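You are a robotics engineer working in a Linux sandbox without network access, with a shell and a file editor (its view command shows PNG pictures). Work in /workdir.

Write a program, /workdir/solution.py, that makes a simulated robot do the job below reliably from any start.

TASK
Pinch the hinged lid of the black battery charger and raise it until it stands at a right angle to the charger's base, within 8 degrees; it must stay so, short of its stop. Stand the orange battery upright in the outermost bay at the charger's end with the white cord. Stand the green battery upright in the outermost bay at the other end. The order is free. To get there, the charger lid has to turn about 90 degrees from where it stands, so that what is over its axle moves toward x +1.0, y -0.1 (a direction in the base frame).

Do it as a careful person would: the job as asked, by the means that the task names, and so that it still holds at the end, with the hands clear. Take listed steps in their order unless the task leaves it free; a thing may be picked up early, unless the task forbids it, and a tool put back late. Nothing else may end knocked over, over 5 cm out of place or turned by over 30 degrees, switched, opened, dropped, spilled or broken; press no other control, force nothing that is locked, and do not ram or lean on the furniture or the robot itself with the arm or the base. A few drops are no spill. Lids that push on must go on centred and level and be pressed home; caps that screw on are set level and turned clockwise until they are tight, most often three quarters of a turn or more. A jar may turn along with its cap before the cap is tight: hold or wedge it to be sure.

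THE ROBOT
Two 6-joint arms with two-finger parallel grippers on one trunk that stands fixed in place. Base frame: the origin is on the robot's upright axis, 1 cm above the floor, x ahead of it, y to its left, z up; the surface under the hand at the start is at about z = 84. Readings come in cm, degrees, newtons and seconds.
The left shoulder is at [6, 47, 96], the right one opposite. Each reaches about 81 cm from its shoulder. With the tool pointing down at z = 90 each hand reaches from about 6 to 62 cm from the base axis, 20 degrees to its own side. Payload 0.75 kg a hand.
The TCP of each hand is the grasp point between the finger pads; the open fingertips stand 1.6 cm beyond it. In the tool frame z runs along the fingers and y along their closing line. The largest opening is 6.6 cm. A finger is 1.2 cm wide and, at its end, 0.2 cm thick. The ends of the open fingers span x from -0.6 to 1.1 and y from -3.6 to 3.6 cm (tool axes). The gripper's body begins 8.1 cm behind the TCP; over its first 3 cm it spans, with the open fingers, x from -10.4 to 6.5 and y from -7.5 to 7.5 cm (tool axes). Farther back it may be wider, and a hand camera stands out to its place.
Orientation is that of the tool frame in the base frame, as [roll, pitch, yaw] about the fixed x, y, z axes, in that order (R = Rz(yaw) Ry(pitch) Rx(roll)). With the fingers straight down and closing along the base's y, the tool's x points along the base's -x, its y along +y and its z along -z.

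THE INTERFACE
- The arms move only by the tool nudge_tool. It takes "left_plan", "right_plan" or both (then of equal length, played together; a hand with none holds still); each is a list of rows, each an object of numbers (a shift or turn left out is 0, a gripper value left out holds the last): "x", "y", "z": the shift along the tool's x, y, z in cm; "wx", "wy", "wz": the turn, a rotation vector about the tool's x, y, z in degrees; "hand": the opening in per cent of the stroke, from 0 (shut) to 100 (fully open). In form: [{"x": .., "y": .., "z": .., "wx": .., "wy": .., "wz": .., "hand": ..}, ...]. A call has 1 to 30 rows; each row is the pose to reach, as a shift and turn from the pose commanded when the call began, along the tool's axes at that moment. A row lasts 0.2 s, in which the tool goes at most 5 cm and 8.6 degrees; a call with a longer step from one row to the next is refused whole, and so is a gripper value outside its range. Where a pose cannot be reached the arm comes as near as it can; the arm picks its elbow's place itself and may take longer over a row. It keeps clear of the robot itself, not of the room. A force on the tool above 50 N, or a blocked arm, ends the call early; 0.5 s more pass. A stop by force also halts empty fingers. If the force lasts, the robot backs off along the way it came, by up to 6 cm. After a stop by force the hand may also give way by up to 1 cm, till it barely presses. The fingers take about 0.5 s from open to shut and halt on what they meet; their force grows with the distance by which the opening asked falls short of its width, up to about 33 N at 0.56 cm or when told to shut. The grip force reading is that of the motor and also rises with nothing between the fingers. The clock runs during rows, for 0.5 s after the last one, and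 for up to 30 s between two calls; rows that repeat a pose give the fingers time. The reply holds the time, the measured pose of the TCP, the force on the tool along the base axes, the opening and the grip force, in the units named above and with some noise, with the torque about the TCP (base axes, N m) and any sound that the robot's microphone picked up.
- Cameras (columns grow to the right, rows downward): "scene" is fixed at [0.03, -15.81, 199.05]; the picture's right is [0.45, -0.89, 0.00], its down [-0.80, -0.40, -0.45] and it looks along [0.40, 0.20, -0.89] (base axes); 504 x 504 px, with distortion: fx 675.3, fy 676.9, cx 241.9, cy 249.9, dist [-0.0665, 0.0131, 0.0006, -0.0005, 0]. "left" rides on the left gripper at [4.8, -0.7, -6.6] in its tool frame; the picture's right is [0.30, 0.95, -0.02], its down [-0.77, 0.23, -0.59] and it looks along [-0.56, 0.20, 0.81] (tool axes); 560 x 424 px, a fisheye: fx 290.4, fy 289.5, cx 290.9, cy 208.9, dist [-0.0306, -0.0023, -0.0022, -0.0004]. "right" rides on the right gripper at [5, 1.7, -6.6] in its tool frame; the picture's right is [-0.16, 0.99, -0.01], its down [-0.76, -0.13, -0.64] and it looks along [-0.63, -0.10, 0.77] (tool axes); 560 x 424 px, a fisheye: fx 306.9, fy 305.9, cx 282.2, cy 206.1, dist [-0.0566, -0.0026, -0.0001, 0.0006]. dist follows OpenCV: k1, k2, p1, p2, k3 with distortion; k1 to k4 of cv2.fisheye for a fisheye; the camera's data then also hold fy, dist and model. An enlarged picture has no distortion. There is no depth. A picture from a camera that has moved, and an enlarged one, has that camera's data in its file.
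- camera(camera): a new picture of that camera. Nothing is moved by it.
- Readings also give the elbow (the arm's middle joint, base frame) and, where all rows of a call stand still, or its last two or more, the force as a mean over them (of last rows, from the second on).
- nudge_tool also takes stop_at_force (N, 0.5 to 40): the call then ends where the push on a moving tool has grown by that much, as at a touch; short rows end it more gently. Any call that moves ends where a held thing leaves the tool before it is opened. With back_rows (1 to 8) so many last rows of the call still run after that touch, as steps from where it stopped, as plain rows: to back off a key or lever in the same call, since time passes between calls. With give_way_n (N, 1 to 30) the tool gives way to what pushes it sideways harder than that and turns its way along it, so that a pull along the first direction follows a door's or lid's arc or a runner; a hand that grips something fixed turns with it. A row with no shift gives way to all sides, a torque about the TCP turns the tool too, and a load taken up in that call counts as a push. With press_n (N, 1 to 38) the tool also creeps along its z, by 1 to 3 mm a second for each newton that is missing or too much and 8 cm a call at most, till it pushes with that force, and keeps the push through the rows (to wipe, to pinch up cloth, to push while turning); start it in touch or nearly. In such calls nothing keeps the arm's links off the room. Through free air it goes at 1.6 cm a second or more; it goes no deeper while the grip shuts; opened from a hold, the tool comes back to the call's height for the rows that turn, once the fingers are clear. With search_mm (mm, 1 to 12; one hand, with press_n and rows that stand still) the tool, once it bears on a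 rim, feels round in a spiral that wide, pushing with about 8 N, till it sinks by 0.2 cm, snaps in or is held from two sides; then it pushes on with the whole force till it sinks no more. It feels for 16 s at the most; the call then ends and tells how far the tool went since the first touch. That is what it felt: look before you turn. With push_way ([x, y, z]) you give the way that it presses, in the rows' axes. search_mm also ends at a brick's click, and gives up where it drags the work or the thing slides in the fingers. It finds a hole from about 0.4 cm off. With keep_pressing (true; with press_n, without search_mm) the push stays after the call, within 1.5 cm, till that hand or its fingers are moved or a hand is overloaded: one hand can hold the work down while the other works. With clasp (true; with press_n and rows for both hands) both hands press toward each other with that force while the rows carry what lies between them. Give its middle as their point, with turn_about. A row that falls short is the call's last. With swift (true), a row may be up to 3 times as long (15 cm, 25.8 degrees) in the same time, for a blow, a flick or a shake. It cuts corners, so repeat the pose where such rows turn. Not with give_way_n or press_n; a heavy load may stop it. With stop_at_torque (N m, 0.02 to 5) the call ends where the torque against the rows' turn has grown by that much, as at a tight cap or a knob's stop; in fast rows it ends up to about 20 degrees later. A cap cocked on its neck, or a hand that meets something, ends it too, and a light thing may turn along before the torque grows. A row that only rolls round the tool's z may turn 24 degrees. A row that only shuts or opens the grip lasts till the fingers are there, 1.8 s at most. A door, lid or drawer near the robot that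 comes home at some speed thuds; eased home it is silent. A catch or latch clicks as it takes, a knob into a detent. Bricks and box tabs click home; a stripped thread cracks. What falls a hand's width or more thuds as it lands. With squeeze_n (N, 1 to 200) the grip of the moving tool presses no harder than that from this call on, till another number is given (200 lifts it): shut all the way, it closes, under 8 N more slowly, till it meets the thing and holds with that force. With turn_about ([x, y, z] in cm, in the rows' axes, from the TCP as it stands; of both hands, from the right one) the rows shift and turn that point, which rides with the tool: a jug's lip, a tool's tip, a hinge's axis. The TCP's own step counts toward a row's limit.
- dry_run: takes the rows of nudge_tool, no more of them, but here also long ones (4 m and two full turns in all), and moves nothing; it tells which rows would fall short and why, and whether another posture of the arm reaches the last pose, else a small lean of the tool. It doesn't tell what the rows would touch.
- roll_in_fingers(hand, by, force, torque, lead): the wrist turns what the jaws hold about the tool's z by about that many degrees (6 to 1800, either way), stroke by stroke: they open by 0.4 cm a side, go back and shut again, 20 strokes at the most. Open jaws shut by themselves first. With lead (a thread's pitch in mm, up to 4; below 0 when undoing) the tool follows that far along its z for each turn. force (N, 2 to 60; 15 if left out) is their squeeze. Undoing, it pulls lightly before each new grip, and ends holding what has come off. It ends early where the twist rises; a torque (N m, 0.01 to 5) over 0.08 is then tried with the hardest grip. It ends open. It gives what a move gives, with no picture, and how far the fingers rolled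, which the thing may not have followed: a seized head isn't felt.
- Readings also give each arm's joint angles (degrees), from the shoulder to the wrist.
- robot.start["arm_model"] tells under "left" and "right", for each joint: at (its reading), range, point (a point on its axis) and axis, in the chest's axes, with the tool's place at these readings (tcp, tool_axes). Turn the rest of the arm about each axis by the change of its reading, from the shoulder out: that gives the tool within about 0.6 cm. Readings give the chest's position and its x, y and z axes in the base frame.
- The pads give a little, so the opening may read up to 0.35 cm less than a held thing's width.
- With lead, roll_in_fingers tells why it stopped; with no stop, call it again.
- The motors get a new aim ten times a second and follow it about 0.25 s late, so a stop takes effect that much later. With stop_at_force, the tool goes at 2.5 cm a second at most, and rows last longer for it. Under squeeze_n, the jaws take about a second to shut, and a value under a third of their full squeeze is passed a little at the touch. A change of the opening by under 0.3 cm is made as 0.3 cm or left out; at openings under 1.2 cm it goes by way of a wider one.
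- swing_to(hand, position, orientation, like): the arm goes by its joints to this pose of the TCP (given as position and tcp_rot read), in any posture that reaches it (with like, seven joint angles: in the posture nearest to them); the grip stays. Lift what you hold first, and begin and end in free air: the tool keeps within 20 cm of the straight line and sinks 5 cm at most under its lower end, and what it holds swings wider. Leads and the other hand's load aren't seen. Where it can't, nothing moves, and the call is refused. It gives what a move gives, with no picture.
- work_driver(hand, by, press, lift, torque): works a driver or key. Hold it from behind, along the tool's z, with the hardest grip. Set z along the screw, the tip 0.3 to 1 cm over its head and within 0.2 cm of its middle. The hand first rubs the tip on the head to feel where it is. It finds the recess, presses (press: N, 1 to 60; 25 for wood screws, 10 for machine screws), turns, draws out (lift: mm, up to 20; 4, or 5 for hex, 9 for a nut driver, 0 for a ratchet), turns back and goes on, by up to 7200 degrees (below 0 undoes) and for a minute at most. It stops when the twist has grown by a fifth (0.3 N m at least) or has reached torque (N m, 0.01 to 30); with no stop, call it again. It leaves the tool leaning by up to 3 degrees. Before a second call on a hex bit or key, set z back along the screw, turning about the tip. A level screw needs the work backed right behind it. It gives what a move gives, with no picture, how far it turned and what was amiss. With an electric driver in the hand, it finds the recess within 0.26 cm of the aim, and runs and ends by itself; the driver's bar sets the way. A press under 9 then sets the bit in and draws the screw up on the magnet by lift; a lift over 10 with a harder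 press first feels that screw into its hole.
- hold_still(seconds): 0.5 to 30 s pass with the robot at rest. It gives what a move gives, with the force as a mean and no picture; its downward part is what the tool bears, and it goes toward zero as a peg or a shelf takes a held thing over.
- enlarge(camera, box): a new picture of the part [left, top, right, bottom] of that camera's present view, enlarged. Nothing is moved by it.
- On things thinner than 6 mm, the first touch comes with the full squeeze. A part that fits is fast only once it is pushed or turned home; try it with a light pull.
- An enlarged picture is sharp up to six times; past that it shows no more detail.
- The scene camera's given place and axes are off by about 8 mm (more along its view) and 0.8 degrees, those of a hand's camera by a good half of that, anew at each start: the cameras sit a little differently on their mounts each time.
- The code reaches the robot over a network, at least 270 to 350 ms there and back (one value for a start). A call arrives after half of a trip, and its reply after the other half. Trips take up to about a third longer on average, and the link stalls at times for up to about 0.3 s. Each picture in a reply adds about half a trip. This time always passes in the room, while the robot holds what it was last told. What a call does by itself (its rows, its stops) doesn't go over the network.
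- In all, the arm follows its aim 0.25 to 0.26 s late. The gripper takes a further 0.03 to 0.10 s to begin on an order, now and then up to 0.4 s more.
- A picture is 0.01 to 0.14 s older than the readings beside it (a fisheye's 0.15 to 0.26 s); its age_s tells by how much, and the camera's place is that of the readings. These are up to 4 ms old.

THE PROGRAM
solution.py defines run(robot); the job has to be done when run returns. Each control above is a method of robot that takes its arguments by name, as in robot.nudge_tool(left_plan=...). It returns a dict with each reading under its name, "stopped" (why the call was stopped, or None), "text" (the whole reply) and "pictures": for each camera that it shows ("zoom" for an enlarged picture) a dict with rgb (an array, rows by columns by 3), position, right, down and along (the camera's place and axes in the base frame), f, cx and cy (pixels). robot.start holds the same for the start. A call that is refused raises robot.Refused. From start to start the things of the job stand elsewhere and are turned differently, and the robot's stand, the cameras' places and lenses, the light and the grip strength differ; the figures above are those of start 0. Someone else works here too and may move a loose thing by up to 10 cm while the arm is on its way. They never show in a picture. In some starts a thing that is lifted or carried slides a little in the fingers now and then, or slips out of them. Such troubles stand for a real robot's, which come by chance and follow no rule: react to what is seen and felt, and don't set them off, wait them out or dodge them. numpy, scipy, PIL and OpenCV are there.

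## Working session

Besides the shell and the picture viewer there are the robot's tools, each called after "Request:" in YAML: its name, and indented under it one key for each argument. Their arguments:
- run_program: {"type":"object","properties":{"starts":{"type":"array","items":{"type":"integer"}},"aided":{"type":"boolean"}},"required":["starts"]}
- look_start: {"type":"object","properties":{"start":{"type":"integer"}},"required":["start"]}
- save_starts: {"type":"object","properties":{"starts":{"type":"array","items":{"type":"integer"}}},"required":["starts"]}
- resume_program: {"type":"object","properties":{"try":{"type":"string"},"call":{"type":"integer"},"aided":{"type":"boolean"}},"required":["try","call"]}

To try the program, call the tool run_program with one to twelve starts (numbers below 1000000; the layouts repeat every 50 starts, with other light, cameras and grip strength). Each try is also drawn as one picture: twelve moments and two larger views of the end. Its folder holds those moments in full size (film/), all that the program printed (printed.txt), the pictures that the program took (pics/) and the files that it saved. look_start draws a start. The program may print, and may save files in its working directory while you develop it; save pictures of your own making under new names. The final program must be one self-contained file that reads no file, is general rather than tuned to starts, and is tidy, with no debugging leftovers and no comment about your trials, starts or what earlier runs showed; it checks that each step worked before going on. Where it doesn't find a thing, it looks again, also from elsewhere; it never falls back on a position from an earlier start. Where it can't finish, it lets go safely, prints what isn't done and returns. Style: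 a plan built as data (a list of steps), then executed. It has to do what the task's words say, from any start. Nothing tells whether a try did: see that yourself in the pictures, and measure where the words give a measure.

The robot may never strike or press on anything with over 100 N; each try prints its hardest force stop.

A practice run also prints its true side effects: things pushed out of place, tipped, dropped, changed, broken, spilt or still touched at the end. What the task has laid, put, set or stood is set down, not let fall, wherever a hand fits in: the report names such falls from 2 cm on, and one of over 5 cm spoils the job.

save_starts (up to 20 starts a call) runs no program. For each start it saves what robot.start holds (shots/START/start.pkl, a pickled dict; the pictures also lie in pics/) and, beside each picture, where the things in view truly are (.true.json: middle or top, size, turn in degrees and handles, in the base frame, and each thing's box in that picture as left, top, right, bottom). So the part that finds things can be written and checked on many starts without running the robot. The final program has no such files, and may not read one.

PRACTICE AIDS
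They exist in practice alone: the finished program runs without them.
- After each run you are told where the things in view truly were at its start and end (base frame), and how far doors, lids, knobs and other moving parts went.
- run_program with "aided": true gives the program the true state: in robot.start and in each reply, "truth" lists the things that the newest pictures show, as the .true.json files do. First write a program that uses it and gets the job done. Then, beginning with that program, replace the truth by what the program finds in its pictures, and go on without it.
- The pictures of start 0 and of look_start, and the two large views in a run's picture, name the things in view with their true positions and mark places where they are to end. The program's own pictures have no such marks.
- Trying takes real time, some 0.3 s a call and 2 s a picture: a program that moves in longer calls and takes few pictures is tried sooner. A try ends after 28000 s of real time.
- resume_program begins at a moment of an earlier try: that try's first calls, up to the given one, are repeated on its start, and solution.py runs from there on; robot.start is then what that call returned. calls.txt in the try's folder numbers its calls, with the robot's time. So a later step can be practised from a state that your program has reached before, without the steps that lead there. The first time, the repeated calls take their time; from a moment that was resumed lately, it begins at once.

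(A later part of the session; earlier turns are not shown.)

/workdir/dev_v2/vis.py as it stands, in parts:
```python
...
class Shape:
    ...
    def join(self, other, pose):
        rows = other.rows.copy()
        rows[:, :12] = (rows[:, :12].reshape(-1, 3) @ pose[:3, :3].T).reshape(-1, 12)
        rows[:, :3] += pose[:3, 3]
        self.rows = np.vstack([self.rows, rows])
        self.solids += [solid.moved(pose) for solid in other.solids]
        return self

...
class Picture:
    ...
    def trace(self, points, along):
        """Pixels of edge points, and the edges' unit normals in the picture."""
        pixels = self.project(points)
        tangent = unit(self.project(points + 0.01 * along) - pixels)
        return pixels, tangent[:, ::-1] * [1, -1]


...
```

Request:
run_program:
  starts: [12,13,16,18,19,22,24,25,26,27,28,20]

```text
start 12: the program ran to its end; ended at 377 s after 225 calls; force stops 0; side effects: none; picture: runs/016_start12/film.png
truly, at the start (base frame, cm): charger lid middle [45.3, 3.1, 91.5], turned to -0.0 degrees (shut 0.0, open 100.0); rechargeable battery middle [38.8, 13.6, 86.8], turned 122.0 degrees; first charger bay top [44.4, 6.7, 85.5], turned -91.0 degrees; rechargeable battery middle [26.5, -14.1, 86.8], turned 74.0 degrees; battery charger cord middle [47.3, -1.6, 87.5]; battery charger middle [44.3, 3.1, 87.7], turned -91.0 degrees; battery charger plug middle [50.0, -7.0, 86.4], turned -92.0 degrees; torch crank middle [58.3, -4.8, 90.7], turned to 0.0 degrees (shut 0.0, open 360.0); torch switch middle [60.6, -10.3, 89.1], slid to 0.0 (shut 0.0, open 0.8); dynamo torch middle [60.5, -7.5, 86.8], turned -88.0 degrees; soap flaker crank middle [58.8, -35.2, 94.1], turned to 0.0 degrees (shut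 0.0, open 360.0)
truly, at the end (base frame, cm): charger lid middle [48.7, 4.1, 94.2], turned to 88.4 degrees (shut 0.0, open 100.0); rechargeable battery middle [45.4, 8.0, 88.0], turned 133.0 degrees; first charger bay top [45.3, 7.9, 85.5], turned -94.0 degrees; rechargeable battery middle [44.8, 0.8, 88.0], turned 69.0 degrees; fourth charger bay top [44.8, 0.7, 85.5], turned -94.0 degrees; soap flaker crank middle [58.8, -35.2, 94.1], turned to 0.0 degrees (shut 0.0, open 360.0); first charger contact middle [48.2, 7.7, 95.2], slid to -0.0 (shut 0.0, open 0.4); second charger contact middle [48.1, 5.3, 95.2], slid to -0.0 (shut 0.0, open 0.4); third charger contact middle [47.9, 2.9, 95.2], slid to -0.0 (shut 0.0, open 0.4); battery charger plug middle [49.8, -6.9, 86.4], turned -102.0 degrees; battery charger middle [45.1, 4.3, 87.7], turned -94.0 degrees; fourth charger contact middle [47.8, 0.5, 95.2], slid to -0.0 (shut 0.0, open 0.4); battery charger cord middle [47.7, -0.7, 87.4]; torch switch middle [60.6, -10.3, 89.1], slid to 0.0 (shut 0.0, open 0.8); flake drawer middle [66.5, -35.4, 87.0], slid to 0.0 (shut 0.0, open 8.0); torch crank middle [58.3, -4.8, 90.7], turned to 0.0 degrees (shut 0.0, open 360.0)
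truly, parts that move: charger lid turns from 0 (shut) to 100 (open) degrees: -0 at the start, -0 to 88.5 on the way, 88.4 at the end; torch crank turns from 0 (shut) to 360 (open) degrees: 0 at the start, 0 to 0 on the way, 0 at the end; torch switch slides from 0 (shut) to 8 (open) mm: 0 at the start, 0 to 0 on the way, 0 at the end; soap flaker crank turns from 0 (shut) to 360 (open) degrees: 0 at the start, 0 to 0 on the way, 0 at the end; flake drawer slides from 0 (shut) to 80 (open) mm: 0 at the start, 0 to 0 on the way, 0 at the end; fourth charger contact slides from 0 (shut) to 4 (open) mm: -0 at the start, -0 to -0 on the way, -0 at the end; third charger contact slides from 0 (shut) to 4 (open) mm: -0 at the start, -0 to -0 on the way, -0 at the end; second charger contact slides from 0 (shut) to 4 (open) mm: -0 at the start, -0 to -0 on the way, -0 at the end
lid 89.3 wall 997

start 13: the program ran to its end; ended at 323 s after 176 calls; force stops 0; side effects: none; picture: runs/016_start13/film.png
truly, at the start (base frame, cm): charger lid middle [51.0, 3.4, 91.9], turned to -0.0 degrees (shut 0.0, open 100.0); rechargeable battery middle [40.3, 13.1, 87.2], turned -67.0 degrees; first charger bay top [50.4, 7.0, 85.9], turned -95.0 degrees; rechargeable battery middle [45.3, -15.5, 87.2], turned 119.0 degrees; fourth charger bay top [49.8, -0.1, 85.9], turned -95.0 degrees; battery charger middle [50.1, 3.4, 88.1], turned -95.0 degrees; battery charger cord middle [52.7, -1.5, 88.0]; battery charger plug middle [55.0, -7.0, 86.8], turned -96.0 degrees; torch crank middle [62.7, -7.3, 91.2], turned to 0.0 degrees (shut 0.0, open 360.0); torch switch middle [64.5, -13.0, 89.5], slid to 0.0 (shut 0.0, open 0.8); dynamo torch middle [64.6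, -10.2, 87.2], turned -93.0 degrees
truly, at the end (base frame, cm): charger lid middle [53.9, 2.9, 94.7], turned to 89.6 degrees (shut 0.0, open 100.0); rechargeable battery middle [50.6, 6.8, 88.4], turned -52.0 degrees; first charger bay top [50.5, 6.8, 85.9], turned -95.0 degrees; rechargeable battery middle [49.9, -0.5, 88.4], turned 97.0 degrees; fourth charger bay top [49.9, -0.4, 85.9], turned -95.0 degrees; soap flaker crank middle [61.9, -35.8, 94.5], turned to 0.0 degrees (shut 0.0, open 360.0); first charger contact middle [53.5, 6.5, 95.6], slid to -0.0 (shut 0.0, open 0.4); second charger contact middle [53.3, 4.1, 95.6], slid to -0.0 (shut 0.0, open 0.4); third charger contact middle [53.1, 1.7, 95.6], slid to -0.0 (shut 0.0, open 0.4); fourth charger contact middle [52.9, -0.7, 95.6], slid to -0.0 (shut 0.0, open 0.4); battery charger middle [50.2, 3.2, 88.1], turned -95.0 degrees; battery charger plug middle [56.1, -7.1, 86.8], turned -90.0 degrees; battery charger cord middle [53.1, -1.8, 87.6]
truly, parts that move: charger lid turns from 0 (shut) to 100 (open) degrees: -0 at the start, -0 to 89.6 on the way, 89.6 at the end; torch crank turns from 0 (shut) to 360 (open) degrees: 0 at the start, 0 to 0 on the way, 0 at the end; torch switch slides from 0 (shut) to 8 (open) mm: 0 at the start, 0 to 0 on the way, 0 at the end; soap flaker crank turns from 0 (shut) to 360 (open) degrees: 0 at the start, 0 to 0 on the way, 0 at the end; flake drawer slides from 0 (shut) to 80 (open) mm: 0 at the start, 0 to 0 on the way, 0 at the end; fourth charger contact slides from 0 (shut) to 4 (open) mm: -0 at the start, -0 to -0 on the way, -0 at the end; third charger contact slides from 0 (shut) to 4 (open) mm: -0 at the start, -0 to -0 on the way, -0 at the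 end; second charger contact slides from 0 (shut) to 4 (open) mm: -0 at the start, -0 to -0 on the way, -0 at the end
lid 89.7 wall 848

start 16: the program ran to its end; ended at 354 s after 201 calls; force stops 0; side effects: none; picture: runs/016_start16/film.png
truly, at the start (base frame, cm): charger lid middle [46.2, 7.6, 93.1], turned to -0.0 degrees (shut 0.0, open 100.0); rechargeable battery middle [30.4, 12.1, 88.4], turned 110.0 degrees; first charger bay top [45.1, 11.1, 87.1], turned -88.0 degrees; rechargeable battery middle [36.8, -5.1, 88.4], turned 150.0 degrees; battery charger cord middle [48.5, 3.0, 89.2]; battery charger middle [45.2, 7.5, 89.3], turned -88.0 degrees; battery charger plug middle [51.5, -2.3, 88.1], turned -88.0 degrees; torch crank middle [57.7, -3.9, 92.4], turned to 0.0 degrees (shut 0.0, open 360.0); torch switch middle [58.1, -9.8, 90.7], slid to 0.0 (shut 0.0, open 0.8); dynamo torch middle [58.9, -7.1, 88.4], turned -106.0 degrees; soap flaker crank middle [61.8, -29.9, 95.7], turned to 0.0 degrees (shut 0.0, open 360.0)
truly, at the end (base frame, cm): charger lid middle [49.0, 7.7, 95.9], turned to 91.0 degrees (shut 0.0, open 100.0); rechargeable battery middle [45.1, 11.3, 89.6], turned 139.0 degrees; first charger bay top [45.2, 11.2, 87.1], turned -89.0 degrees; rechargeable battery middle [45.3, 4.0, 89.6], turned 172.0 degrees; fourth charger bay top [45.3, 4.0, 87.1], turned -89.0 degrees; first charger contact middle [48.3, 11.3, 96.9], slid to -0.0 (shut 0.0, open 0.4); second charger contact middle [48.3, 8.9, 96.9], slid to -0.0 (shut 0.0, open 0.4); third charger contact middle [48.4, 6.5, 96.9], slid to -0.0 (shut 0.0, open 0.4); soap flaker crank middle [61.8, -29.9, 95.7], turned to 0.0 degrees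 (shut 0.0, open 360.0); battery charger middle [45.2, 7.6, 89.3], turned -89.0 degrees; fourth charger contact middle [48.4, 4.1, 96.9], slid to -0.0 (shut 0.0, open 0.4); battery charger cord middle [48.5, 3.0, 89.2]; torch switch middle [58.1, -9.8, 90.7], slid to 0.0 (shut 0.0, open 0.8); battery charger plug middle [51.4, -2.3, 88.1], turned -88.0 degrees; torch crank middle [57.7, -3.9, 92.4], turned to 0.0 degrees (shut 0.0, open 360.0); dynamo torch middle [58.9, -7.1, 88.4], turned -106.0 degrees
truly, parts that move: charger lid turns from 0 (shut) to 100 (open) degrees: -0 at the start, -0 to 91 on the way, 91 at the end; torch crank turns from 0 (shut) to 360 (open) degrees: 0 at the start, 0 to 0 on the way, 0 at the end; torch switch slides from 0 (shut) to 8 (open) mm: 0 at the start, 0 to 0 on the way, 0 at the end; soap flaker crank turns from 0 (shut) to 360 (open) degrees: 0 at the start, 0 to 0 on the way, 0 at the end; fourth charger contact slides from 0 (shut) to 4 (open) mm: -0 at the start, -0 to -0 on the way, -0 at the end; second charger contact slides from 0 (shut) to 4 (open) mm: -0 at the start, -0 to -0 on the way, -0 at the end; stain spray trigger turns from 0 (shut) to 18 (open) degrees: -0 at the start, -0 to -0 on the way, -0 at the end; first charger contact slides from 0 (shut) to 4 (open) mm: -0 at the start, -0 to -0 on the way, -0 at the end
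lid 90.6 wall 901

start 18: the program ran to its end; ended at 451 s after 274 calls; force stops 0; side effects: none; picture: runs/016_start18/film.png
truly, at the start (base frame, cm): charger lid middle [46.3, 9.6, 92.4], turned to -0.0 degrees (shut 0.0, open 100.0); rechargeable battery middle [41.1, 25.0, 87.7], turned -121.0 degrees; first charger bay top [45.1, 13.1, 86.4], turned -86.0 degrees; rechargeable battery middle [31.1, 4.5, 87.7], turned 49.0 degrees; fourth charger bay top [45.6, 5.9, 86.4], turned -86.0 degrees; battery charger cord middle [48.7, 5.1, 88.4]; battery charger middle [45.3, 9.5, 88.6], turned -86.0 degrees; battery charger plug middle [51.9, -0.1, 87.3], turned -86.0 degrees; torch crank middle [58.8, 2.6, 91.6], turned to 0.0 degrees (shut 0.0, open 360.0); torch switch middle [62.7, -1.8, 90.0], slid to 0.0 (shut 0.0, open 0.8); dynamo torch middle [61.7, 0.8, 87.7], turned -68.0 degrees; soap flaker crank middle [63.4, -27.3, 95.0], turned to 0.0 degrees (shut 0.0, open 360.0)
truly, at the end (base frame, cm): charger lid middle [49.1, 9.7, 95.1], turned to 90.3 degrees (shut 0.0, open 100.0); rechargeable battery middle [45.2, 12.9, 88.9], turned -101.0 degrees; first charger bay top [45.1, 13.0, 86.4], turned -86.0 degrees; rechargeable battery middle [45.7, 5.9, 88.9], turned 76.0 degrees; fourth charger bay top [45.6, 5.8, 86.4], turned -86.0 degrees; first charger contact middle [48.1, 13.2, 96.1], slid to -0.0 (shut 0.0, open 0.4); second charger contact middle [48.3, 10.8, 96.1], slid to -0.0 (shut 0.0, open 0.4); third charger contact middle [48.4, 8.4, 96.1], slid to -0.0 (shut 0.0, open 0.4); battery charger middle [45.3, 9.4, 88.6], turned -86.0 degrees; fourth charger contact middle [48.6, 6.0, 96.1], slid to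 -0.0 (shut 0.0, open 0.4); soap flaker crank middle [63.4, -27.3, 95.0], turned to 0.0 degrees (shut 0.0, open 360.0); battery charger cord middle [48.7, 5.0, 88.4]; linen napkin middle [64.3, 23.9, 85.3], its own corners [[49.6, 34.5, 85.2], [53.9, 9.3, 85.2], [78.9, 13.7, 85.2], [74.6, 38.4, 85.2]], 98% lying open; battery charger plug middle [51.9, -0.1, 87.3], turned -86.0 degrees
truly, parts that move: charger lid turns from 0 (shut) to 100 (open) degrees: -0 at the start, -0 to 90.3 on the way, 90.3 at the end; torch crank turns from 0 (shut) to 360 (open) degrees: 0 at the start, 0 to 0 on the way, 0 at the end; torch switch slides from 0 (shut) to 8 (open) mm: 0 at the start, 0 to 0 on the way, 0 at the end; soap flaker crank turns from 0 (shut) to 360 (open) degrees: 0 at the start, 0 to 0 on the way, 0 at the end; stain spray trigger turns from 0 (shut) to 18 (open) degrees: -0 at the start, -0 to -0 on the way, -0 at the end; first charger contact slides from 0 (shut) to 4 (open) mm: -0 at the start, -0 to -0 on the way, -0 at the end; second charger contact slides from 0 (shut) to 4 (open) mm: -0 at the start, -0 to -0 on the way, -0 at the end; third charger contact slides from 0 (shut) to 4 (open) mm: -0 at the start, -0 to -0 on the way, -0 at the end
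lid 90.5 wall 1136

start 19: the program ran to its end; ended at 332 s after 184 calls; force stops 0; side effects: none; picture: runs/016_start19/film.png
truly, at the start (base frame, cm): charger lid middle [46.3, 5.0, 91.5], turned to -0.0 degrees (shut 0.0, open 100.0); rechargeable battery middle [27.8, 14.4, 86.9], turned 58.0 degrees; first charger bay top [45.6, 8.7, 85.5], turned -95.0 degrees; rechargeable battery middle [41.9, -9.4, 86.9], turned -26.0 degrees; fourth charger bay top [45.0, 1.5, 85.5], turned -95.0 degrees; battery charger middle [45.3, 5.1, 87.8], turned -95.0 degrees; battery charger cord middle [48.0, 0.2, 87.6]; battery charger plug middle [50.4, -5.3, 86.5], turned -95.0 degrees; torch crank middle [59.1, -11.6, 90.8], turned to 0.0 degrees (shut 0.0, open 360.0); torch switch middle [57.8, -17.4, 89.2], slid to 0.0 (shut 0.0, open 0.8); dynamo torch middle [59.3, -15.0, 86.8], turned -123.0 degrees; soap flaker crank middle [57.5, -34.0, 94.1], turned to 0.0 degrees (shut 0.0, open 360.0); linen napkin middle [66.3, 16.4, 84.5], its own corners [[53.4, 29.1, 84.4], [53.7, 3.6, 84.4], [79.1, 4.1, 84.4], [78.7, 29.1, 84.4]], 98% lying open
truly, at the end (base frame, cm): charger lid middle [49.1, 5.7, 94.3], turned to 88.9 degrees (shut 0.0, open 100.0); rechargeable battery middle [45.7, 9.6, 88.1], turned 98.0 degrees; first charger bay top [45.8, 9.6, 85.5], turned -96.0 degrees; rechargeable battery middle [45.0, 2.5, 88.1], turned -58.0 degrees; fourth charger bay top [45.0, 2.5, 85.5], turned -96.0 degrees; soap flaker crank middle [57.5, -34.0, 94.1], turned to 0.0 degrees (shut 0.0, open 360.0); first charger contact middle [48.7, 9.3, 95.3], slid to -0.0 (shut 0.0, open 0.4); second charger contact middle [48.5, 6.9, 95.3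], slid to -0.0 (shut 0.0, open 0.4); third charger contact middle [48.2, 4.6, 95.3], slid to -0.0 (shut 0.0, open 0.4); torch switch middle [57.8, -17.4, 89.2], slid to 0.0 (shut 0.0, open 0.8); battery charger middle [45.4, 6.1, 87.8], turned -96.0 degrees; fourth charger contact middle [48.0, 2.2, 95.3], slid to -0.0 (shut 0.0, open 0.4); battery charger plug middle [50.1, -4.9, 86.5], turned -101.0 degrees; torch crank middle [59.1, -11.6, 90.8], turned to 0.0 degrees (shut 0.0, open 360.0); dynamo torch middle [59.3, -15.0, 86.8], turned -123.0 degrees; battery charger cord middle [47.9, 1.1, 87.4]
truly, parts that move: charger lid turns from 0 (shut) to 100 (open) degrees: -0 at the start, -0 to 88.9 on the way, 88.9 at the end; torch crank turns from 0 (shut) to 360 (open) degrees: 0 at the start, 0 to 0 on the way, 0 at the end; torch switch slides from 0 (shut) to 8 (open) mm: 0 at the start, 0 to 0 on the way, 0 at the end; soap flaker crank turns from 0 (shut) to 360 (open) degrees: 0 at the start, 0 to 0 on the way, 0 at the end; flake drawer slides from 0 (shut) to 80 (open) mm: 0 at the start, 0 to 0 on the way, 0 at the end; fourth charger contact slides from 0 (shut) to 4 (open) mm: -0 at the start, -0 to -0 on the way, -0 at the end; third charger contact slides from 0 (shut) to 4 (open) mm: -0 at the start, -0 to -0 on the way, -0 at the end; second charger contact slides from 0 (shut) to 4 (open) mm: -0 at the start, -0 to -0 on the way, -0 at the end
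lid 89.6 wall 900

start 22: the program ran to its end; ended at 339 s after 190 calls; force stops 0; side effects: none; picture: runs/016_start22/film.png
truly, at the start (base frame, cm): charger lid middle [46.0, 2.2, 91.7], turned to -0.0 degrees (shut 0.0, open 100.0); rechargeable battery middle [34.0, 24.4, 87.0], turned -15.0 degrees; rechargeable battery middle [29.8, -7.8, 87.0], turned -126.0 degrees; fourth charger bay top [44.7, -1.3, 85.7], turned -95.0 degrees; battery charger cord middle [47.9, -2.6, 86.8]; battery charger middle [45.0, 2.3, 87.9], turned -95.0 degrees; battery charger plug middle [51.3, -7.1, 86.6], turned -83.0 degrees; torch switch middle [60.7, -18.2, 89.3], slid to 0.0 (shut 0.0, open 0.8); torch crank middle [63.5, -12.9, 91.0], turned to 0.0 degrees (shut 0.0, open 360.0); dynamo torch middle [62.8, -16.3, 87.0], turned -138.0 degrees; linen napkin middle [66.0, 13.6, 84.6], its own corners [[53.1, 26.3, 84.6], [53.4, 0.7, 84.6], [78.8, 1.2, 84.6], [78.4, 26.3, 84.6]], 98% lying open; soap flaker crank middle [57.2, -36.9, 94.3], turned to 0.0 degrees (shut 0.0, open 360.0)
truly, at the end (base frame, cm): charger lid middle [49.0, 1.7, 94.5], turned to 88.9 degrees (shut 0.0, open 100.0); rechargeable battery middle [45.6, 5.6, 88.2], turned 2.0 degrees; first charger bay top [45.5, 5.6, 85.7], turned -94.0 degrees; rechargeable battery middle [45.1, -1.7, 88.2], turned -94.0 degrees; fourth charger bay top [45.0, -1.6, 85.7], turned -94.0 degrees; soap flaker crank middle [57.2, -36.9, 94.3], turned to 0.0 degrees (shut 0.0, open 360.0); first charger contact middle [48.4, 5.4, 95.4], slid to -0.0 (shut 0.0, open 0.4); second charger contact middle [48.3, 3.0, 95.4], slid to -0.0 (shut 0.0, open 0.4); fourth charger contact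 middle [48.0, -1.8, 95.4], slid to -0.0 (shut 0.0, open 0.4); battery charger plug middle [51.5, -7.5, 86.5], turned -83.0 degrees; third charger contact middle [48.1, 0.6, 95.4], slid to -0.0 (shut 0.0, open 0.4); torch switch middle [60.7, -18.2, 89.3], slid to 0.0 (shut 0.0, open 0.8); battery charger cord middle [48.1, -3.0, 87.0]; battery charger middle [45.3, 2.0, 87.9], turned -94.0 degrees; flake drawer middle [64.9, -37.5, 87.2], slid to 0.0 (shut 0.0, open 8.0); dynamo torch middle [62.8, -16.3, 87.0], turned -138.0 degrees
truly, parts that move: charger lid turns from 0 (shut) to 100 (open) degrees: -0 at the start, -0 to 89 on the way, 88.9 at the end; torch switch slides from 0 (shut) to 8 (open) mm: 0 at the start, 0 to 0 on the way, 0 at the end; torch crank turns from 0 (shut) to 360 (open) degrees: 0 at the start, 0 to 0 on the way, 0 at the end; soap flaker crank turns from 0 (shut) to 360 (open) degrees: 0 at the start, 0 to 0 on the way, 0 at the end; flake drawer slides from 0 (shut) to 80 (open) mm: 0 at the start, 0 to 0 on the way, 0 at the end; stain spray trigger turns from 0 (shut) to 18 (open) degrees: -0 at the start, -0 to -0 on the way, -0 at the end; first charger contact slides from 0 (shut) to 4 (open) mm: -0 at the start, -0 to -0 on the way, -0 at the end; second charger contact slides from 0 (shut) to 4 (open) mm: -0 at the start, -0 to -0 on the way, -0 at the end
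lid 89.4 wall 899

start 24: the program ran to its end; ended at 369 s after 210 calls; force stops 0; side effects: none; picture: runs/016_start24/film.png
truly, at the start (base frame, cm): charger lid middle [46.7, 5.5, 92.5], turned to -0.0 degrees (shut 0.0, open 100.0); rechargeable battery middle [45.7, 23.4, 87.8], turned -93.0 degrees; first charger bay top [45.9, 9.1, 86.5], turned -92.0 degrees; rechargeable battery middle [37.4, -2.6, 87.8], turned -49.0 degrees; battery charger middle [45.7, 5.5, 88.7], turned -92.0 degrees; battery charger cord middle [48.6, 0.8, 88.6]; battery charger plug middle [51.2, -4.7, 87.4], turned -93.0 degrees; torch crank middle [63.4, -1.8, 91.8], turned to 0.0 degrees (shut 0.0, open 360.0); torch switch middle [63.2, -7.8, 90.1], slid to 0.0 (shut 0.0, open 0.8); dynamo torch middle [64.3, -5.1, 87.8], turned -111.0 degrees; soap flaker crank middle [59.6, -33.0, 95.1], turned to 0.0 degrees (shut 0.0, open 360.0); linen napkin middle [66.2, 17.8, 85.4], its own corners [[52.7, 29.9, 85.3], [54.2, 4.4, 85.3], [79.5, 5.9, 85.3], [78.0, 31.0, 85.3]], 98% lying open
truly, at the end (base frame, cm): charger lid middle [49.6, 5.7, 95.3], turned to 89.3 degrees (shut 0.0, open 100.0); rechargeable battery middle [46.5, 9.7, 89.0], turned -78.0 degrees; first charger bay top [46.4, 9.7, 86.5], turned -96.0 degrees; rechargeable battery middle [45.7, 2.6, 89.0], turned -21.0 degrees; fourth charger bay top [45.6, 2.6, 86.5], turned -96.0 degrees; first charger contact middle [49.3, 9.4, 96.2], slid to -0.0 (shut 0.0, open 0.4); soap flaker crank middle [59.6, -33.0, 95.1], turned to 0.0 degrees (shut 0.0, open 360.0); second charger contact middle [49.0, 7.0, 96.2], slid to -0.0 (shut 0.0, open 0.4); third charger contact middle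 [48.8, 4.6, 96.2], slid to -0.0 (shut 0.0, open 0.4); battery charger middle [46.0, 6.1, 88.7], turned -96.0 degrees; fourth charger contact middle [48.5, 2.2, 96.2], slid to -0.0 (shut 0.0, open 0.4); battery charger plug middle [51.0, -4.6, 87.4], turned -96.0 degrees; battery charger cord middle [48.6, 1.0, 88.4]; flake drawer middle [67.4, -33.3, 88.0], slid to 0.0 (shut 0.0, open 8.0)
truly, parts that move: charger lid turns from 0 (shut) to 100 (open) degrees: -0 at the start, -0 to 89.3 on the way, 89.3 at the end; torch crank turns from 0 (shut) to 360 (open) degrees: 0 at the start, 0 to 0 on the way, 0 at the end; torch switch slides from 0 (shut) to 8 (open) mm: 0 at the start, 0 to 0 on the way, 0 at the end; soap flaker crank turns from 0 (shut) to 360 (open) degrees: 0 at the start, 0 to 0 on the way, 0 at the end; flake drawer slides from 0 (shut) to 80 (open) mm: 0 at the start, 0 to 0 on the way, 0 at the end; first charger contact slides from 0 (shut) to 4 (open) mm: -0 at the start, -0 to -0 on the way, -0 at the end; third charger contact slides from 0 (shut) to 4 (open) mm: -0 at the start, -0 to -0 on the way, -0 at the end; fourth charger contact slides from 0 (shut) to 4 (open) mm: -0 at the start, -0 to -0 on the way, -0 at the end
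lid 89.9 wall 958

start 25: the program ran to its end; ended at 339 s after 180 calls; force stops 0; side effects: none; picture: runs/016_start25/film.png
truly, at the start (base frame, cm): charger lid middle [46.0, 0.5, 91.5], turned to -0.0 degrees (shut 0.0, open 100.0); rechargeable battery middle [36.9, 24.3, 86.8], turned -161.0 degrees; first charger bay top [45.1, 4.1, 85.5], turned -90.0 degrees; rechargeable battery middle [38.0, -5.6, 86.8], turned 103.0 degrees; fourth charger bay top [45.1, -3.1, 85.5], turned -90.0 degrees; battery charger cord middle [48.1, -4.2, 87.6]; battery charger middle [45.1, 0.5, 87.7], turned -90.0 degrees; battery charger plug middle [50.9, -9.5, 86.5], turned -91.0 degrees; torch crank middle [55.4, -14.1, 90.8], turned to 0.0 degrees (shut 0.0, open 360.0); torch switch middle [54.7, -20.0, 89.1], slid to 0.0 (shut 0.0, open 0.8); dynamo torch middle [55.9, -17.4, 86.8], turned -117.0 degrees
truly, at the end (base frame, cm): charger lid middle [49.1, 0.4, 94.3], turned to 92.2 degrees (shut 0.0, open 100.0); rechargeable battery middle [45.2, 4.1, 88.0], turned -152.0 degrees; first charger bay top [45.2, 4.1, 85.5], turned -91.0 degrees; rechargeable battery middle [45.1, -3.0, 88.0], turned 91.0 degrees; fourth charger bay top [45.2, -3.1, 85.5], turned -91.0 degrees; torch switch middle [54.7, -20.0, 89.1], slid to 0.0 (shut 0.0, open 0.8); soap flaker crank middle [60.2, -37.6, 94.1], turned to 0.0 degrees (shut 0.0, open 360.0); first charger contact middle [48.4, 4.1, 95.3], slid to -0.0 (shut 0.0, open 0.4); torch crank middle [55.4, -14.1, 90.8], turned to 0.0 degrees (shut 0.0, open 360.0); fourth charger contact middle [48.3, -3.1, 95.3], slid to -0.0 (shut 0.0, open 0.4); dynamo torch middle [55.9, -17.4, 86.8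], turned -117.0 degrees; battery charger plug middle [51.6, -9.6, 86.4], turned -89.0 degrees; second charger contact middle [48.4, 1.7, 95.3], slid to -0.0 (shut 0.0, open 0.4); third charger contact middle [48.4, -0.7, 95.3], slid to -0.0 (shut 0.0, open 0.4); battery charger cord middle [48.3, -4.3, 87.2]; battery charger middle [45.2, 0.5, 87.7], turned -91.0 degrees
truly, parts that move: charger lid turns from 0 (shut) to 100 (open) degrees: -0 at the start, -0 to 92.3 on the way, 92.2 at the end; torch crank turns from 0 (shut) to 360 (open) degrees: 0 at the start, 0 to 0 on the way, 0 at the end; torch switch slides from 0 (shut) to 8 (open) mm: 0 at the start, 0 to 0 on the way, 0 at the end; soap flaker crank turns from 0 (shut) to 360 (open) degrees: 0 at the start, 0 to 0 on the way, 0 at the end; stain spray trigger turns from 0 (shut) to 18 (open) degrees: -0 at the start, -0 to -0 on the way, -0 at the end; first charger contact slides from 0 (shut) to 4 (open) mm: -0 at the start, -0 to -0 on the way, -0 at the end; second charger contact slides from 0 (shut) to 4 (open) mm: -0 at the start, -0 to -0 on the way, -0 at the end; third charger contact slides from 0 (shut) to 4 (open) mm: -0 at the start, -0 to -0 on the way, -0 at the end
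lid 91.5 wall 929

start 26: the program ran to its end; ended at 402 s after 257 calls; force stops 0; side effects: none; picture: runs/016_start26/film.png
truly, at the start (base frame, cm): charger lid middle [44.0, -1.0, 92.5], turned to -0.0 degrees (shut 0.0, open 100.0); rechargeable battery middle [36.1, 11.4, 87.8], turned 22.0 degrees; rechargeable battery middle [27.0, -14.2, 87.8], turned 8.0 degrees; fourth charger bay top [43.0, -4.6, 86.5], turned -92.0 degrees; battery charger middle [43.1, -1.0, 88.7], turned -92.0 degrees; battery charger cord middle [46.0, -5.8, 88.6]; battery charger plug middle [48.6, -11.2, 87.4], turned -92.0 degrees; torch crank middle [59.2, -7.9, 91.7], turned to 0.0 degrees (shut 0.0, open 360.0); torch switch middle [59.5, -13.8, 90.1], slid to 0.0 (shut 0.0, open 0.8); dynamo torch middle [60.3, -11.1, 87.8], turned -107.0 degrees; linen napkin middle [63.5, 11.3, 85.4], its own corners [[50.1, 23.4, 85.3], [51.6, -2.2, 85.3], [76.9, -0.5, 85.3], [75.3, 24.5, 85.3]], 98% lying open; soap flaker crank middle [57.0, -39.5, 95.1], turned to 0.0 degrees (shut 0.0, open 360.0)
truly, at the end (base frame, cm): charger lid middle [47.0, -1.2, 95.3], turned to 92.7 degrees (shut 0.0, open 100.0); rechargeable battery middle [43.1, 2.5, 89.0], turned 41.0 degrees; first charger bay top [43.2, 2.6, 86.5], turned -92.0 degrees; rechargeable battery middle [42.9, -4.5, 89.0], turned -18.0 degrees; fourth charger bay top [43.0, -4.6, 86.5], turned -92.0 degrees; soap flaker crank middle [57.0, -39.5, 95.1], turned to 0.0 degrees (shut 0.0, open 360.0); fourth charger contact middle [46.2, -4.7, 96.2], slid to -0.0 (shut 0.0, open 0.4); battery charger plug middle [49.4, -11.2, 87.4], turned -89.0 degrees; third charger contact middle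 [46.2, -2.3, 96.2], slid to -0.0 (shut 0.0, open 0.4); first charger contact middle [46.4, 2.5, 96.2], slid to -0.0 (shut 0.0, open 0.4); battery charger cord middle [46.1, -5.9, 88.2]; second charger contact middle [46.3, 0.1, 96.2], slid to -0.0 (shut 0.0, open 0.4); battery charger middle [43.1, -1.0, 88.7], turned -92.0 degrees; torch switch middle [59.5, -13.8, 90.1], slid to 0.0 (shut 0.0, open 0.8); scrubbing brush middle [56.5, 54.7, 87.2], turned -83.0 degrees; torch crank middle [59.2, -7.9, 91.7], turned to 0.0 degrees (shut 0.0, open 360.0)
truly, parts that move: charger lid turns from 0 (shut) to 100 (open) degrees: -0 at the start, -0 to 92.7 on the way, 92.7 at the end; torch crank turns from 0 (shut) to 360 (open) degrees: 0 at the start, 0 to 0 on the way, 0 at the end; torch switch slides from 0 (shut) to 8 (open) mm: 0 at the start, 0 to 0 on the way, 0 at the end; soap flaker crank turns from 0 (shut) to 360 (open) degrees: 0 at the start, 0 to 0 on the way, 0 at the end; flake drawer slides from 0 (shut) to 80 (open) mm: 0 at the start, 0 to 0 on the way, 0 at the end; stain spray trigger turns from 0 (shut) to 18 (open) degrees: -0 at the start, -0 to -0 on the way, -0 at the end; first charger contact slides from 0 (shut) to 4 (open) mm: -0 at the start, -0 to -0 on the way, -0 at the end; second charger contact slides from 0 (shut) to 4 (open) mm: -0 at the start, -0 to -0 on the way, -0 at the end
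lid 91.9 wall 1070

start 27: the program ran to its end; ended at 381 s after 213 calls; force stops 0; side effects: none; picture: runs/016_start27/film.png
truly, at the start (base frame, cm): charger lid middle [50.6, 3.3, 92.4], turned to -0.0 degrees (shut 0.0, open 100.0); rechargeable battery middle [39.7, 22.7, 87.7], turned 82.0 degrees; first charger bay top [49.3, 6.7, 86.4], turned -84.0 degrees; rechargeable battery middle [36.2, -17.7, 87.7], turned 129.0 degrees; fourth charger bay top [50.1, -0.4, 86.4], turned -84.0 degrees; battery charger middle [49.7, 3.2, 88.6], turned -84.0 degrees; battery charger cord middle [53.3, -1.1, 88.5]; battery charger plug middle [56.6, -6.1, 87.3], turned -84.0 degrees; torch crank middle [62.0, -10.8, 91.7], turned to 0.0 degrees (shut 0.0, open 360.0); torch switch middle [61.8, -16.7, 90.0], slid to 0.0 (shut 0.0, open 0.8); dynamo torch middle [62.9, -14.1, 87.7], turned -111.0 degrees; linen napkin middle [68.1, 18.3, 85.3], its own corners [[53.0, 28.3, 85.2], [58.2, 3.3, 85.2], [83.1, 8.6, 85.2], [77.8, 33.2, 85.2]], 98% lying open
truly, at the end (base frame, cm): charger lid middle [53.2, 3.3, 95.2], turned to 87.9 degrees (shut 0.0, open 100.0); rechargeable battery middle [48.7, 6.1, 88.9], turned 78.0 degrees; first charger bay top [48.8, 6.0, 86.4], turned -77.0 degrees; rechargeable battery middle [50.4, -1.0, 88.9], turned 106.0 degrees; fourth charger bay top [50.4, -1.0, 86.4], turned -77.0 degrees; first charger contact middle [51.6, 6.6, 96.1], slid to -0.0 (shut 0.0, open 0.4); second charger contact middle [52.2, 4.3, 96.1], slid to -0.0 (shut 0.0, open 0.4); third charger contact middle [52.7, 2.0, 96.1], slid to -0.0 (shut 0.0, open 0.4); torch switch middle [61.8, -16.7, 90.0], slid to 0.0 (shut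 0.0, open 0.8); fourth charger contact middle [53.2, -0.4, 96.1], slid to -0.0 (shut 0.0, open 0.4); battery charger middle [49.6, 2.5, 88.6], turned -77.0 degrees; torch crank middle [62.0, -10.8, 91.7], turned to 0.0 degrees (shut 0.0, open 360.0); soap flaker crank middle [69.1, -32.9, 95.0], turned to 0.0 degrees (shut 0.0, open 360.0); scrubbing brush middle [52.6, 61.6, 87.1], turned -10.0 degrees; battery charger plug middle [57.5, -6.1, 87.3], turned -80.0 degrees; dynamo torch middle [62.9, -14.1, 87.7], turned -111.0 degrees
truly, parts that move: charger lid turns from 0 (shut) to 100 (open) degrees: -0 at the start, -0 to 88 on the way, 87.9 at the end; torch crank turns from 0 (shut) to 360 (open) degrees: 0 at the start, 0 to 0 on the way, 0 at the end; torch switch slides from 0 (shut) to 8 (open) mm: 0 at the start, 0 to 0 on the way, 0 at the end; soap flaker crank turns from 0 (shut) to 360 (open) degrees: 0 at the start, 0 to 0 on the way, 0 at the end; stain spray trigger turns from 0 (shut) to 18 (open) degrees: -0 at the start, -0 to -0 on the way, -0 at the end; first charger contact slides from 0 (shut) to 4 (open) mm: -0 at the start, -0 to -0 on the way, -0 at the end; second charger contact slides from 0 (shut) to 4 (open) mm: -0 at the start, -0 to -0 on the way, -0 at the end; third charger contact slides from 0 (shut) to 4 (open) mm: -0 at the start, -0 to -0 on the way, -0 at the end
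lid 87.9 wall 1009

start 28: the program ran to its end; ended at 365 s after 205 calls; force stops 0; side effects: none; picture: runs/016_start28/film.png
truly, at the start (base frame, cm): charger lid middle [47.3, 4.6, 92.3], turned to -0.0 degrees (shut 0.0, open 100.0); rechargeable battery middle [29.5, 20.4, 87.7], turned -80.0 degrees; first charger bay top [46.0, 8.1, 86.3], turned -85.0 degrees; rechargeable battery middle [29.4, -6.7, 87.7], turned -10.0 degrees; fourth charger bay top [46.7, 0.9, 86.3], turned -85.0 degrees; battery charger middle [46.3, 4.5, 88.6], turned -85.0 degrees; battery charger cord middle [49.8, 0.2, 88.4]; battery charger plug middle [53.1, -4.9, 87.3], turned -85.0 degrees; torch crank middle [61.6, -2.4, 91.6], turned to 0.0 degrees (shut 0.0, open 360.0); torch switch middle [65.1, -7.2, 90.0], slid to 0.0 (shut 0.0, open 0.8); linen napkin middle [65.0, 19.3, 85.3], its own corners [[50.2, 29.6, 85.2], [54.9, 4.4, 85.2], [79.8, 9.3, 85.2], [75.1, 33.9, 85.2]], 98% lying open; dynamo torch middle [64.3, -4.5, 87.6], turned -74.0 degrees
truly, at the end (base frame, cm): charger lid middle [50.1, 4.8, 95.1], turned to 89.2 degrees (shut 0.0, open 100.0); rechargeable battery middle [46.0, 8.1, 88.9], turned -51.0 degrees; first charger bay top [46.1, 8.0, 86.3], turned -85.0 degrees; rechargeable battery middle [46.7, 0.8, 88.9], turned -42.0 degrees; fourth charger bay top [46.7, 0.8, 86.3], turned -85.0 degrees; first charger contact middle [49.0, 8.3, 96.1], slid to -0.0 (shut 0.0, open 0.4); second charger contact middle [49.2, 5.9, 96.1], slid to -0.0 (shut 0.0, open 0.4); third charger contact middle [49.5, 3.5, 96.1], slid to -0.0 (shut 0.0, open 0.4); battery charger middle [46.4, 4.4, 88.6], turned -85.0 degrees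; fourth charger contact middle [49.7, 1.1, 96.1], slid to -0.0 (shut 0.0, open 0.4); soap flaker crank middle [65.0, -32.0, 94.9], turned to 0.0 degrees (shut 0.0, open 360.0); battery charger plug middle [54.0, -5.0, 87.2], turned -83.0 degrees; battery charger cord middle [50.1, -0.1, 87.9]; scrubbing brush middle [51.3, 64.2, 87.0], turned -20.0 degrees
truly, parts that move: charger lid turns from 0 (shut) to 100 (open) degrees: -0 at the start, -0 to 89.6 on the way, 89.2 at the end; torch crank turns from 0 (shut) to 360 (open) degrees: 0 at the start, 0 to 0 on the way, 0 at the end; torch switch slides from 0 (shut) to 8 (open) mm: 0 at the start, 0 to 0 on the way, 0 at the end; soap flaker crank turns from 0 (shut) to 360 (open) degrees: 0 at the start, 0 to 0 on the way, 0 at the end; stain spray trigger turns from 0 (shut) to 18 (open) degrees: -0 at the start, -0 to -0 on the way, -0 at the end; peg jaw turns from 0 (shut) to 20 (open) degrees: -0 at the start, -0 to -0 on the way, -0 at the end; peg jaw turns from 0 (shut) to 20 (open) degrees: -0 at the start, -0 to -0 on the way, -0 at the end; first charger contact slides from 0 (shut) to 4 (open) mm: -0 at the start, -0 to -0 on the way, -0 at the end
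lid 89.4 wall 942

start 20: the program ran to its end; ended at 395 s after 240 calls; force stops 0; side effects: none; picture: runs/016_start20/film.png
truly, at the start (base frame, cm): charger lid middle [45.9, 4.1, 93.0], turned to -0.0 degrees (shut 0.0, open 100.0); rechargeable battery middle [31.0, 21.0, 88.3], turned -26.0 degrees; first charger bay top [45.1, 7.7, 87.0], turned -93.0 degrees; rechargeable battery middle [39.4, -16.8, 88.3], turned -170.0 degrees; fourth charger bay top [44.8, 0.6, 87.0], turned -93.0 degrees; battery charger middle [45.0, 4.2, 89.2], turned -93.0 degrees; battery charger plug middle [45.3, -6.4, 88.0], turned -126.0 degrees; battery charger cord middle [47.0, 0.3, 89.6]; torch crank middle [58.7, -7.7, 92.2], turned to 0.0 degrees (shut 0.0, open 360.0); linen napkin middle [65.5, 16.2, 85.9], its own corners [[52.2, 28.4, 85.8], [53.4, 2.9, 85.8], [78.8, 4.3, 85.8], [77.4, 29.3, 85.8]], 98% lying open; torch switch middle [63.8, -10.8, 90.6], slid to 0.0 (shut 0.0, open 0.8); dynamo torch middle [62.0, -8.6, 88.3], turned -52.0 degrees; soap flaker crank middle [58.5, -34.5, 95.6], turned to 0.0 degrees (shut 0.0, open 360.0)
truly, at the end (base frame, cm): charger lid middle [49.3, 3.3, 95.8], turned to 89.4 degrees (shut 0.0, open 100.0); rechargeable battery middle [45.9, 7.3, 89.5], turned 3.0 degrees; first charger bay top [46.0, 7.2, 87.0], turned -95.0 degrees; rechargeable battery middle [45.3, 0.0, 89.5], turned 169.0 degrees; fourth charger bay top [45.3, 0.1, 87.0], turned -95.0 degrees; soap flaker crank middle [58.5, -34.5, 95.6], turned to 0.0 degrees (shut 0.0, open 360.0); first charger contact middle [48.9, 7.0, 96.7], slid to -0.0 (shut 0.0, open 0.4); second charger contact middle [48.7, 4.6, 96.7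], slid to -0.0 (shut 0.0, open 0.4); battery charger plug middle [49.7, -8.3, 87.9], turned -110.0 degrees; third charger contact middle [48.5, 2.2, 96.7], slid to -0.0 (shut 0.0, open 0.4); battery charger middle [45.6, 3.7, 89.2], turned -95.0 degrees; fourth charger contact middle [48.3, -0.2, 96.7], slid to -0.0 (shut 0.0, open 0.4); battery charger cord middle [48.0, -1.5, 88.6]; torch crank middle [58.7, -7.7, 92.2], turned to 0.0 degrees (shut 0.0, open 360.0); flake drawer middle [66.3, -34.9, 88.5], slid to 0.0 (shut 0.0, open 8.0)
truly, parts that move: charger lid turns from 0 (shut) to 100 (open) degrees: -0 at the start, -0 to 89.6 on the way, 89.4 at the end; torch crank turns from 0 (shut) to 360 (open) degrees: 0 at the start, 0 to 0 on the way, 0 at the end; torch switch slides from 0 (shut) to 8 (open) mm: 0 at the start, 0 to 0 on the way, 0 at the end; soap flaker crank turns from 0 (shut) to 360 (open) degrees: 0 at the start, 0 to 0 on the way, 0 at the end; flake drawer slides from 0 (shut) to 80 (open) mm: 0 at the start, 0 to 0 on the way, 0 at the end; second charger contact slides from 0 (shut) to 4 (open) mm: -0 at the start, -0 to -0 on the way, -0 at the end; stain spray trigger turns from 0 (shut) to 18 (open) degrees: -0 at the start, -0 to -0 on the way, -0 at the end; first charger contact slides from 0 (shut) to 4 (open) mm: -0 at the start, -0 to -0 on the way, -0 at the end
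lid 89.6 wall 1133
```

```bash
cd /workdir && cat > dev/diag.py <<'E'
import sys,re,glob,numpy as np
for d in sorted(sum((glob.glob(f'/workdir/runs/{a}_start*') for a in sys.argv[1:]),[])):
    T=open(d+'/trace.txt').read().split('\n')
    sup=lambda k:[float(l.split()[-1]) for l in T if k in l and 'fit#' in l]
    ch=sup('fit_charger');b=sup('fit_battery');b=[max(x,y) for x,y in zip(b[::2],b[1::2])]
    sv=[];last=[]
    for l in T:
        if l.startswith('  sight'): last.append([float(x) for x in re.findall(r'-?\d+\.\d*',l)])
        if l.startswith('SURVEY'): sv.append(np.mean(last[-2:],0))
    mv=' '.join('(%.1f %.1f %.0f)'%tuple((b_-a_)[[0,1,5]]) for a_,b_ in zip(sv,sv[1:]))
    held=[[float(x) for x in re.findall(r'-?\d+\.\d*',l.split('held')[1])] for l in T if 'MEASURE' in l]
    n=lambda c:sum(('MEASURE' in l and c in l) for l in T)
    land=sum(1 for l in T if 'MEASURE' in l and -0.2<float(l.split()[5])<0.1 and abs(float(re.findall(r'miss \[ *(-?[\d.]+)',l)[0]))<8)
    print(d.split('/')[-1],'cal',min(sup('calibrate')),'ch',sorted(ch)[:2],'bat',min(b),'meas',n('orange'),n('green'),'landed',land,'heldz %.1f..%.1f'%(min(h[2] for h in held),max(h[2] for h in held)),mv)
E
python3 dev/diag.py 016
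```

```text
016_start12 cal 0.93 ch [0.55, 0.58] bat 0.54 meas 6 6 landed 0 heldz 0.7..1.1 (-0.4 -2.3 -2) (0.2 0.4 -0) (0.1 -0.1 0)
016_start13 cal 0.93 ch [0.59, 0.6] bat 0.66 meas 5 6 landed 0 heldz 0.8..0.9 (-0.0 -0.1 -0) (0.1 0.5 1) (-0.1 -0.1 -0)
016_start16 cal 0.91 ch [0.57, 0.59] bat 0.57 meas 5 5 landed 0 heldz 0.5..0.8 (0.1 -0.2 -1) (-0.0 -0.1 -0) (0.1 -0.0 0)
016_start18 cal 0.91 ch [0.57, 0.57] bat 0.68 meas 5 7 landed 0 heldz 0.7..0.8 (-0.0 0.1 -0) (0.1 0.0 0) (0.1 0.0 -0)
016_start19 cal 0.94 ch [0.54, 0.58] bat 0.64 meas 6 5 landed 0 heldz 0.7..2.5 (-0.1 -2.5 -4) (0.3 1.2 3) (0.0 0.0 0)
016_start20 cal 0.93 ch [0.61, 0.61] bat 0.59 meas 7 6 landed 0 heldz 0.3..0.8 (0.1 0.8 0) (-0.5 -1.1 -3) (-0.1 -0.2 -0)
016_start22 cal 0.95 ch [0.62, 0.62] bat 0.62 meas 6 5 landed 0 heldz 0.3..0.8 (0.2 1.0 2) (-0.2 -0.4 -1) (-0.1 -0.1 -0)
016_start24 cal 0.91 ch [0.22, 0.3] bat 0.61 meas 6 6 landed 0 heldz 0.4..0.7 (0.2 -1.2 -2) (-0.2 -0.6 -2) (-0.0 -0.1 -0)
016_start25 cal 0.93 ch [0.57, 0.57] bat 0.64 meas 6 5 landed 0 heldz 0.4..0.9 (-0.2 -0.1 -0) (-0.0 0.1 -0) (-0.0 -0.0 0)
016_start26 cal 0.93 ch [0.58, 0.59] bat 0.58 meas 6 6 landed 0 heldz 0.8..0.9 (-0.1 -0.0 0) (-0.1 0.0 -0) (0.2 0.0 0)
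016_start27 cal 0.9 ch [0.52, 0.53] bat 0.63 meas 8 6 landed 1 heldz 0.6..2.1 (0.1 2.9 6) (0.1 0.0 0) (-0.1 -0.2 -0)
016_start28 cal 0.93 ch [0.58, 0.61] bat 0.64 meas 5 5 landed 0 heldz 0.6..0.9 (0.1 -0.2 -1) (-0.1 0.1 0) (0.0 0.2 1)
```

```bash
cd /workdir && grep -B3 -A6 'fit_charger.*sup 0.22' runs/016_start24/trace.txt | cut -c1-150; for s in 12 19 27; do echo == $s; awk '/SURVEY/{n++} n==1' runs/016_start$s/trace.txt | grep -v 'batteries_in\|survey \[\|cand' | cut -c1-120 | tail -n +2; done
```

```text
   fit#0 calibrate [-0.53  0.06  0.18] [-0.1 -0.   0.2] sup 0.91
   fit#1 calibrate [ 0.17  0.06 -0.11] [-0.   0.   0.1] sup 0.94
   fit#2 fit_charger [ 0.33  1.66 -0.15] [-2.  -0.7  1.6] sup 0.22
   fit#3 fit_charger [-0.44  3.16 -2.07] [2.4 5.7 1. ] sup 0.32
   fit#4 fit_charger [-0.39 -0.43 -0.6 ] [0.8 1.2 0. ] sup 0.30
   fit#5 fit_charger [ 0.17  0.06 -0.98] [ 0.5 -3.2  0.8] sup 0.65
   fit#6 fit_charger [ 2.47  1.87 -0.91] [1.9 0.9 2.6] sup 0.71
  sight left [-2.13 -0.21  0.11] [ 1.9 -1.9  1.9]
   fit#7 fit_charger [ 0.64  0.21 -0.29] [0.2 2.5 0.2] sup 0.63
== 12
FOUND t 23.1 orange [-17.5  -17.41  -0.24] [0. 0. 1.]
FOUND t 25.4 green [-5.74 10.13 -0.13] [0. 0. 1.]
   fit#21 fit_charger [ 1.62 -0.64  0.45] [-0.4 -3.4 -3. ] sup 0.60
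  sight right [ 0.86  0.34 -0.19] [-0.9  3.3 -1.9]
   fit#22 fit_charger [ 1.14 -0.44 -1.08] [-3.5 -0.7 -4.4] sup 0.63
  sight right [0.24 0.13 0.57] [-5.4  0.1 -2.9]
   fit#23 fit_charger [0.67 1.28 0.18] [-0.1 -0.1 -2.1] sup 0.71
  sight left [-0.78 -0.85  0.62] [0.3 0.7 0.1]
   fit#24 fit_charger [-1.3  -1.18  0.08] [-1.7 -0.5 -1.9] sup 0.76
  sight left [ 0.47 -0.14  0.72] [ 0.1 -1.8 -0.6]
   fit#25 fit_charger [-0.18 -0.09  0.01] [-0.1  0.2 -0.2] sup 0.76
  sight left [ 0.62 -0.08  0.69] [ 0.3 -2.1 -0.6]
   fit#26 fit_charger [2.17 0.53 1.18] [-1.6 -2.   0.1] sup 0.67
  sight left [-0.85 -1.1   0.6 ] [ 0.5  0.5 -0.5]
   fit#27 fit_charger [-3.53  5.55  1.89] [6.7 2.3 3.1] sup 0.55
  sight right [ 1.83 -2.35  0.53] [ 1.9  2.6 -3.2]
== 19
FOUND t 18.9 orange [ -2.22 -14.8   -0.04] [0. 0. 1.]
FOUND t 27.4 green [-18.34   7.95  -0.12] [0. 0. 1.]
   fit#26 fit_charger [ 0.95 -0.41  0.36] [ 0.  -2.  -1.8] sup 0.63
  sight right [ 0.6  -1.67  0.13] [-0.6  1.8 -2.8]
   fit#27 fit_charger [ 0.71 -0.18 -0.74] [-2.5 -0.7 -4.8] sup 0.67
  sight right [ 0.45 -2.01  0.64] [-5.4 -0.4 -4.4]
   fit#28 fit_charger [0.32 1.12 0.05] [ 0.1  0.1 -4.5] sup 0.68
  sight left [-1.48 -3.45  0.44] [-3.5  0.3 -2.1]
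   fit#29 fit_charger [-2.31 -1.4  -0.4 ] [-2.9  5.4 -3.2] sup 0.54
  sight left [-0.19 -2.9   0.54] [ 1.9 -4.  -1.1]
   fit#30 fit_charger [-0.09  0.    0.06] [ 0.4 -0.2  0.2] sup 0.62
  sight left [-0.06 -2.87  0.49] [ 1.7 -3.6 -1.3]
   fit#31 fit_charger [ 0.54 -2.13  1.99] [-5.6 -0.6 -3.1] sup 0.64
  sight left [-1.37 -3.54  0.36] [-3.1  0.6 -2.5]
   fit#32 fit_charger [-2.85  4.61  1.11] [5.4 1.7 0.8] sup 0.58
  sight right [ 2.21 -4.65  0.93] [-0.2  1.6 -6. ]
== 27
FOUND t 24.5 orange [-15.91 -19.36  -0.15] [0. 0. 1.]
FOUND t 27.4 green [-7.88 20.48 -0.1 ] [0. 0. 1.]
   fit#27 fit_charger [-0.33  0.94 -0.76] [ 2.2 -0.6  0.2] sup 0.67
  sight left [ 0.14 -1.   -0.01] [2.3 1.  0.6]
   fit#28 fit_charger [-0.73  0.53 -1.02] [ 3.2  1.2 -1. ] sup 0.72
  sight left [ 0.71 -1.28  0.63] [ 1.3 -2.4  0.2]
   fit#29 fit_charger [-0.27 -0.74  0.11] [ 0.1 -0.1  7. ] sup 0.61
  sight right [-2.24  0.96 -0.53] [ 2.4 -0.   6.2]
   fit#30 fit_charger [-2.9   2.21 -0.8 ] [2.5 5.1 4.9] sup 0.52
  sight right [-0.5  -0.34  0.18] [-2.8 -5.1  4.8]
   fit#31 fit_charger [-0.61 -0.05 -0.  ] [-1.8  0.4 -0.5] sup 0.56
  sight right [ 0.11 -0.43  0.09] [-3.7 -3.4  5. ]
   fit#32 fit_charger [ 2.36 -2.63  3.42] [-3.8 -3.2  7.4] sup 0.71
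  sight left [ 1.43  2.42 -0.55] [3.7 2.5 7.2]
   fit#33 fit_charger [1.3  1.5  2.35] [ 5.7 -0.8  3.3] sup 0.58
  sight right [-2.04  0.9  -0.37] [0.9 1.2 6.3]
```

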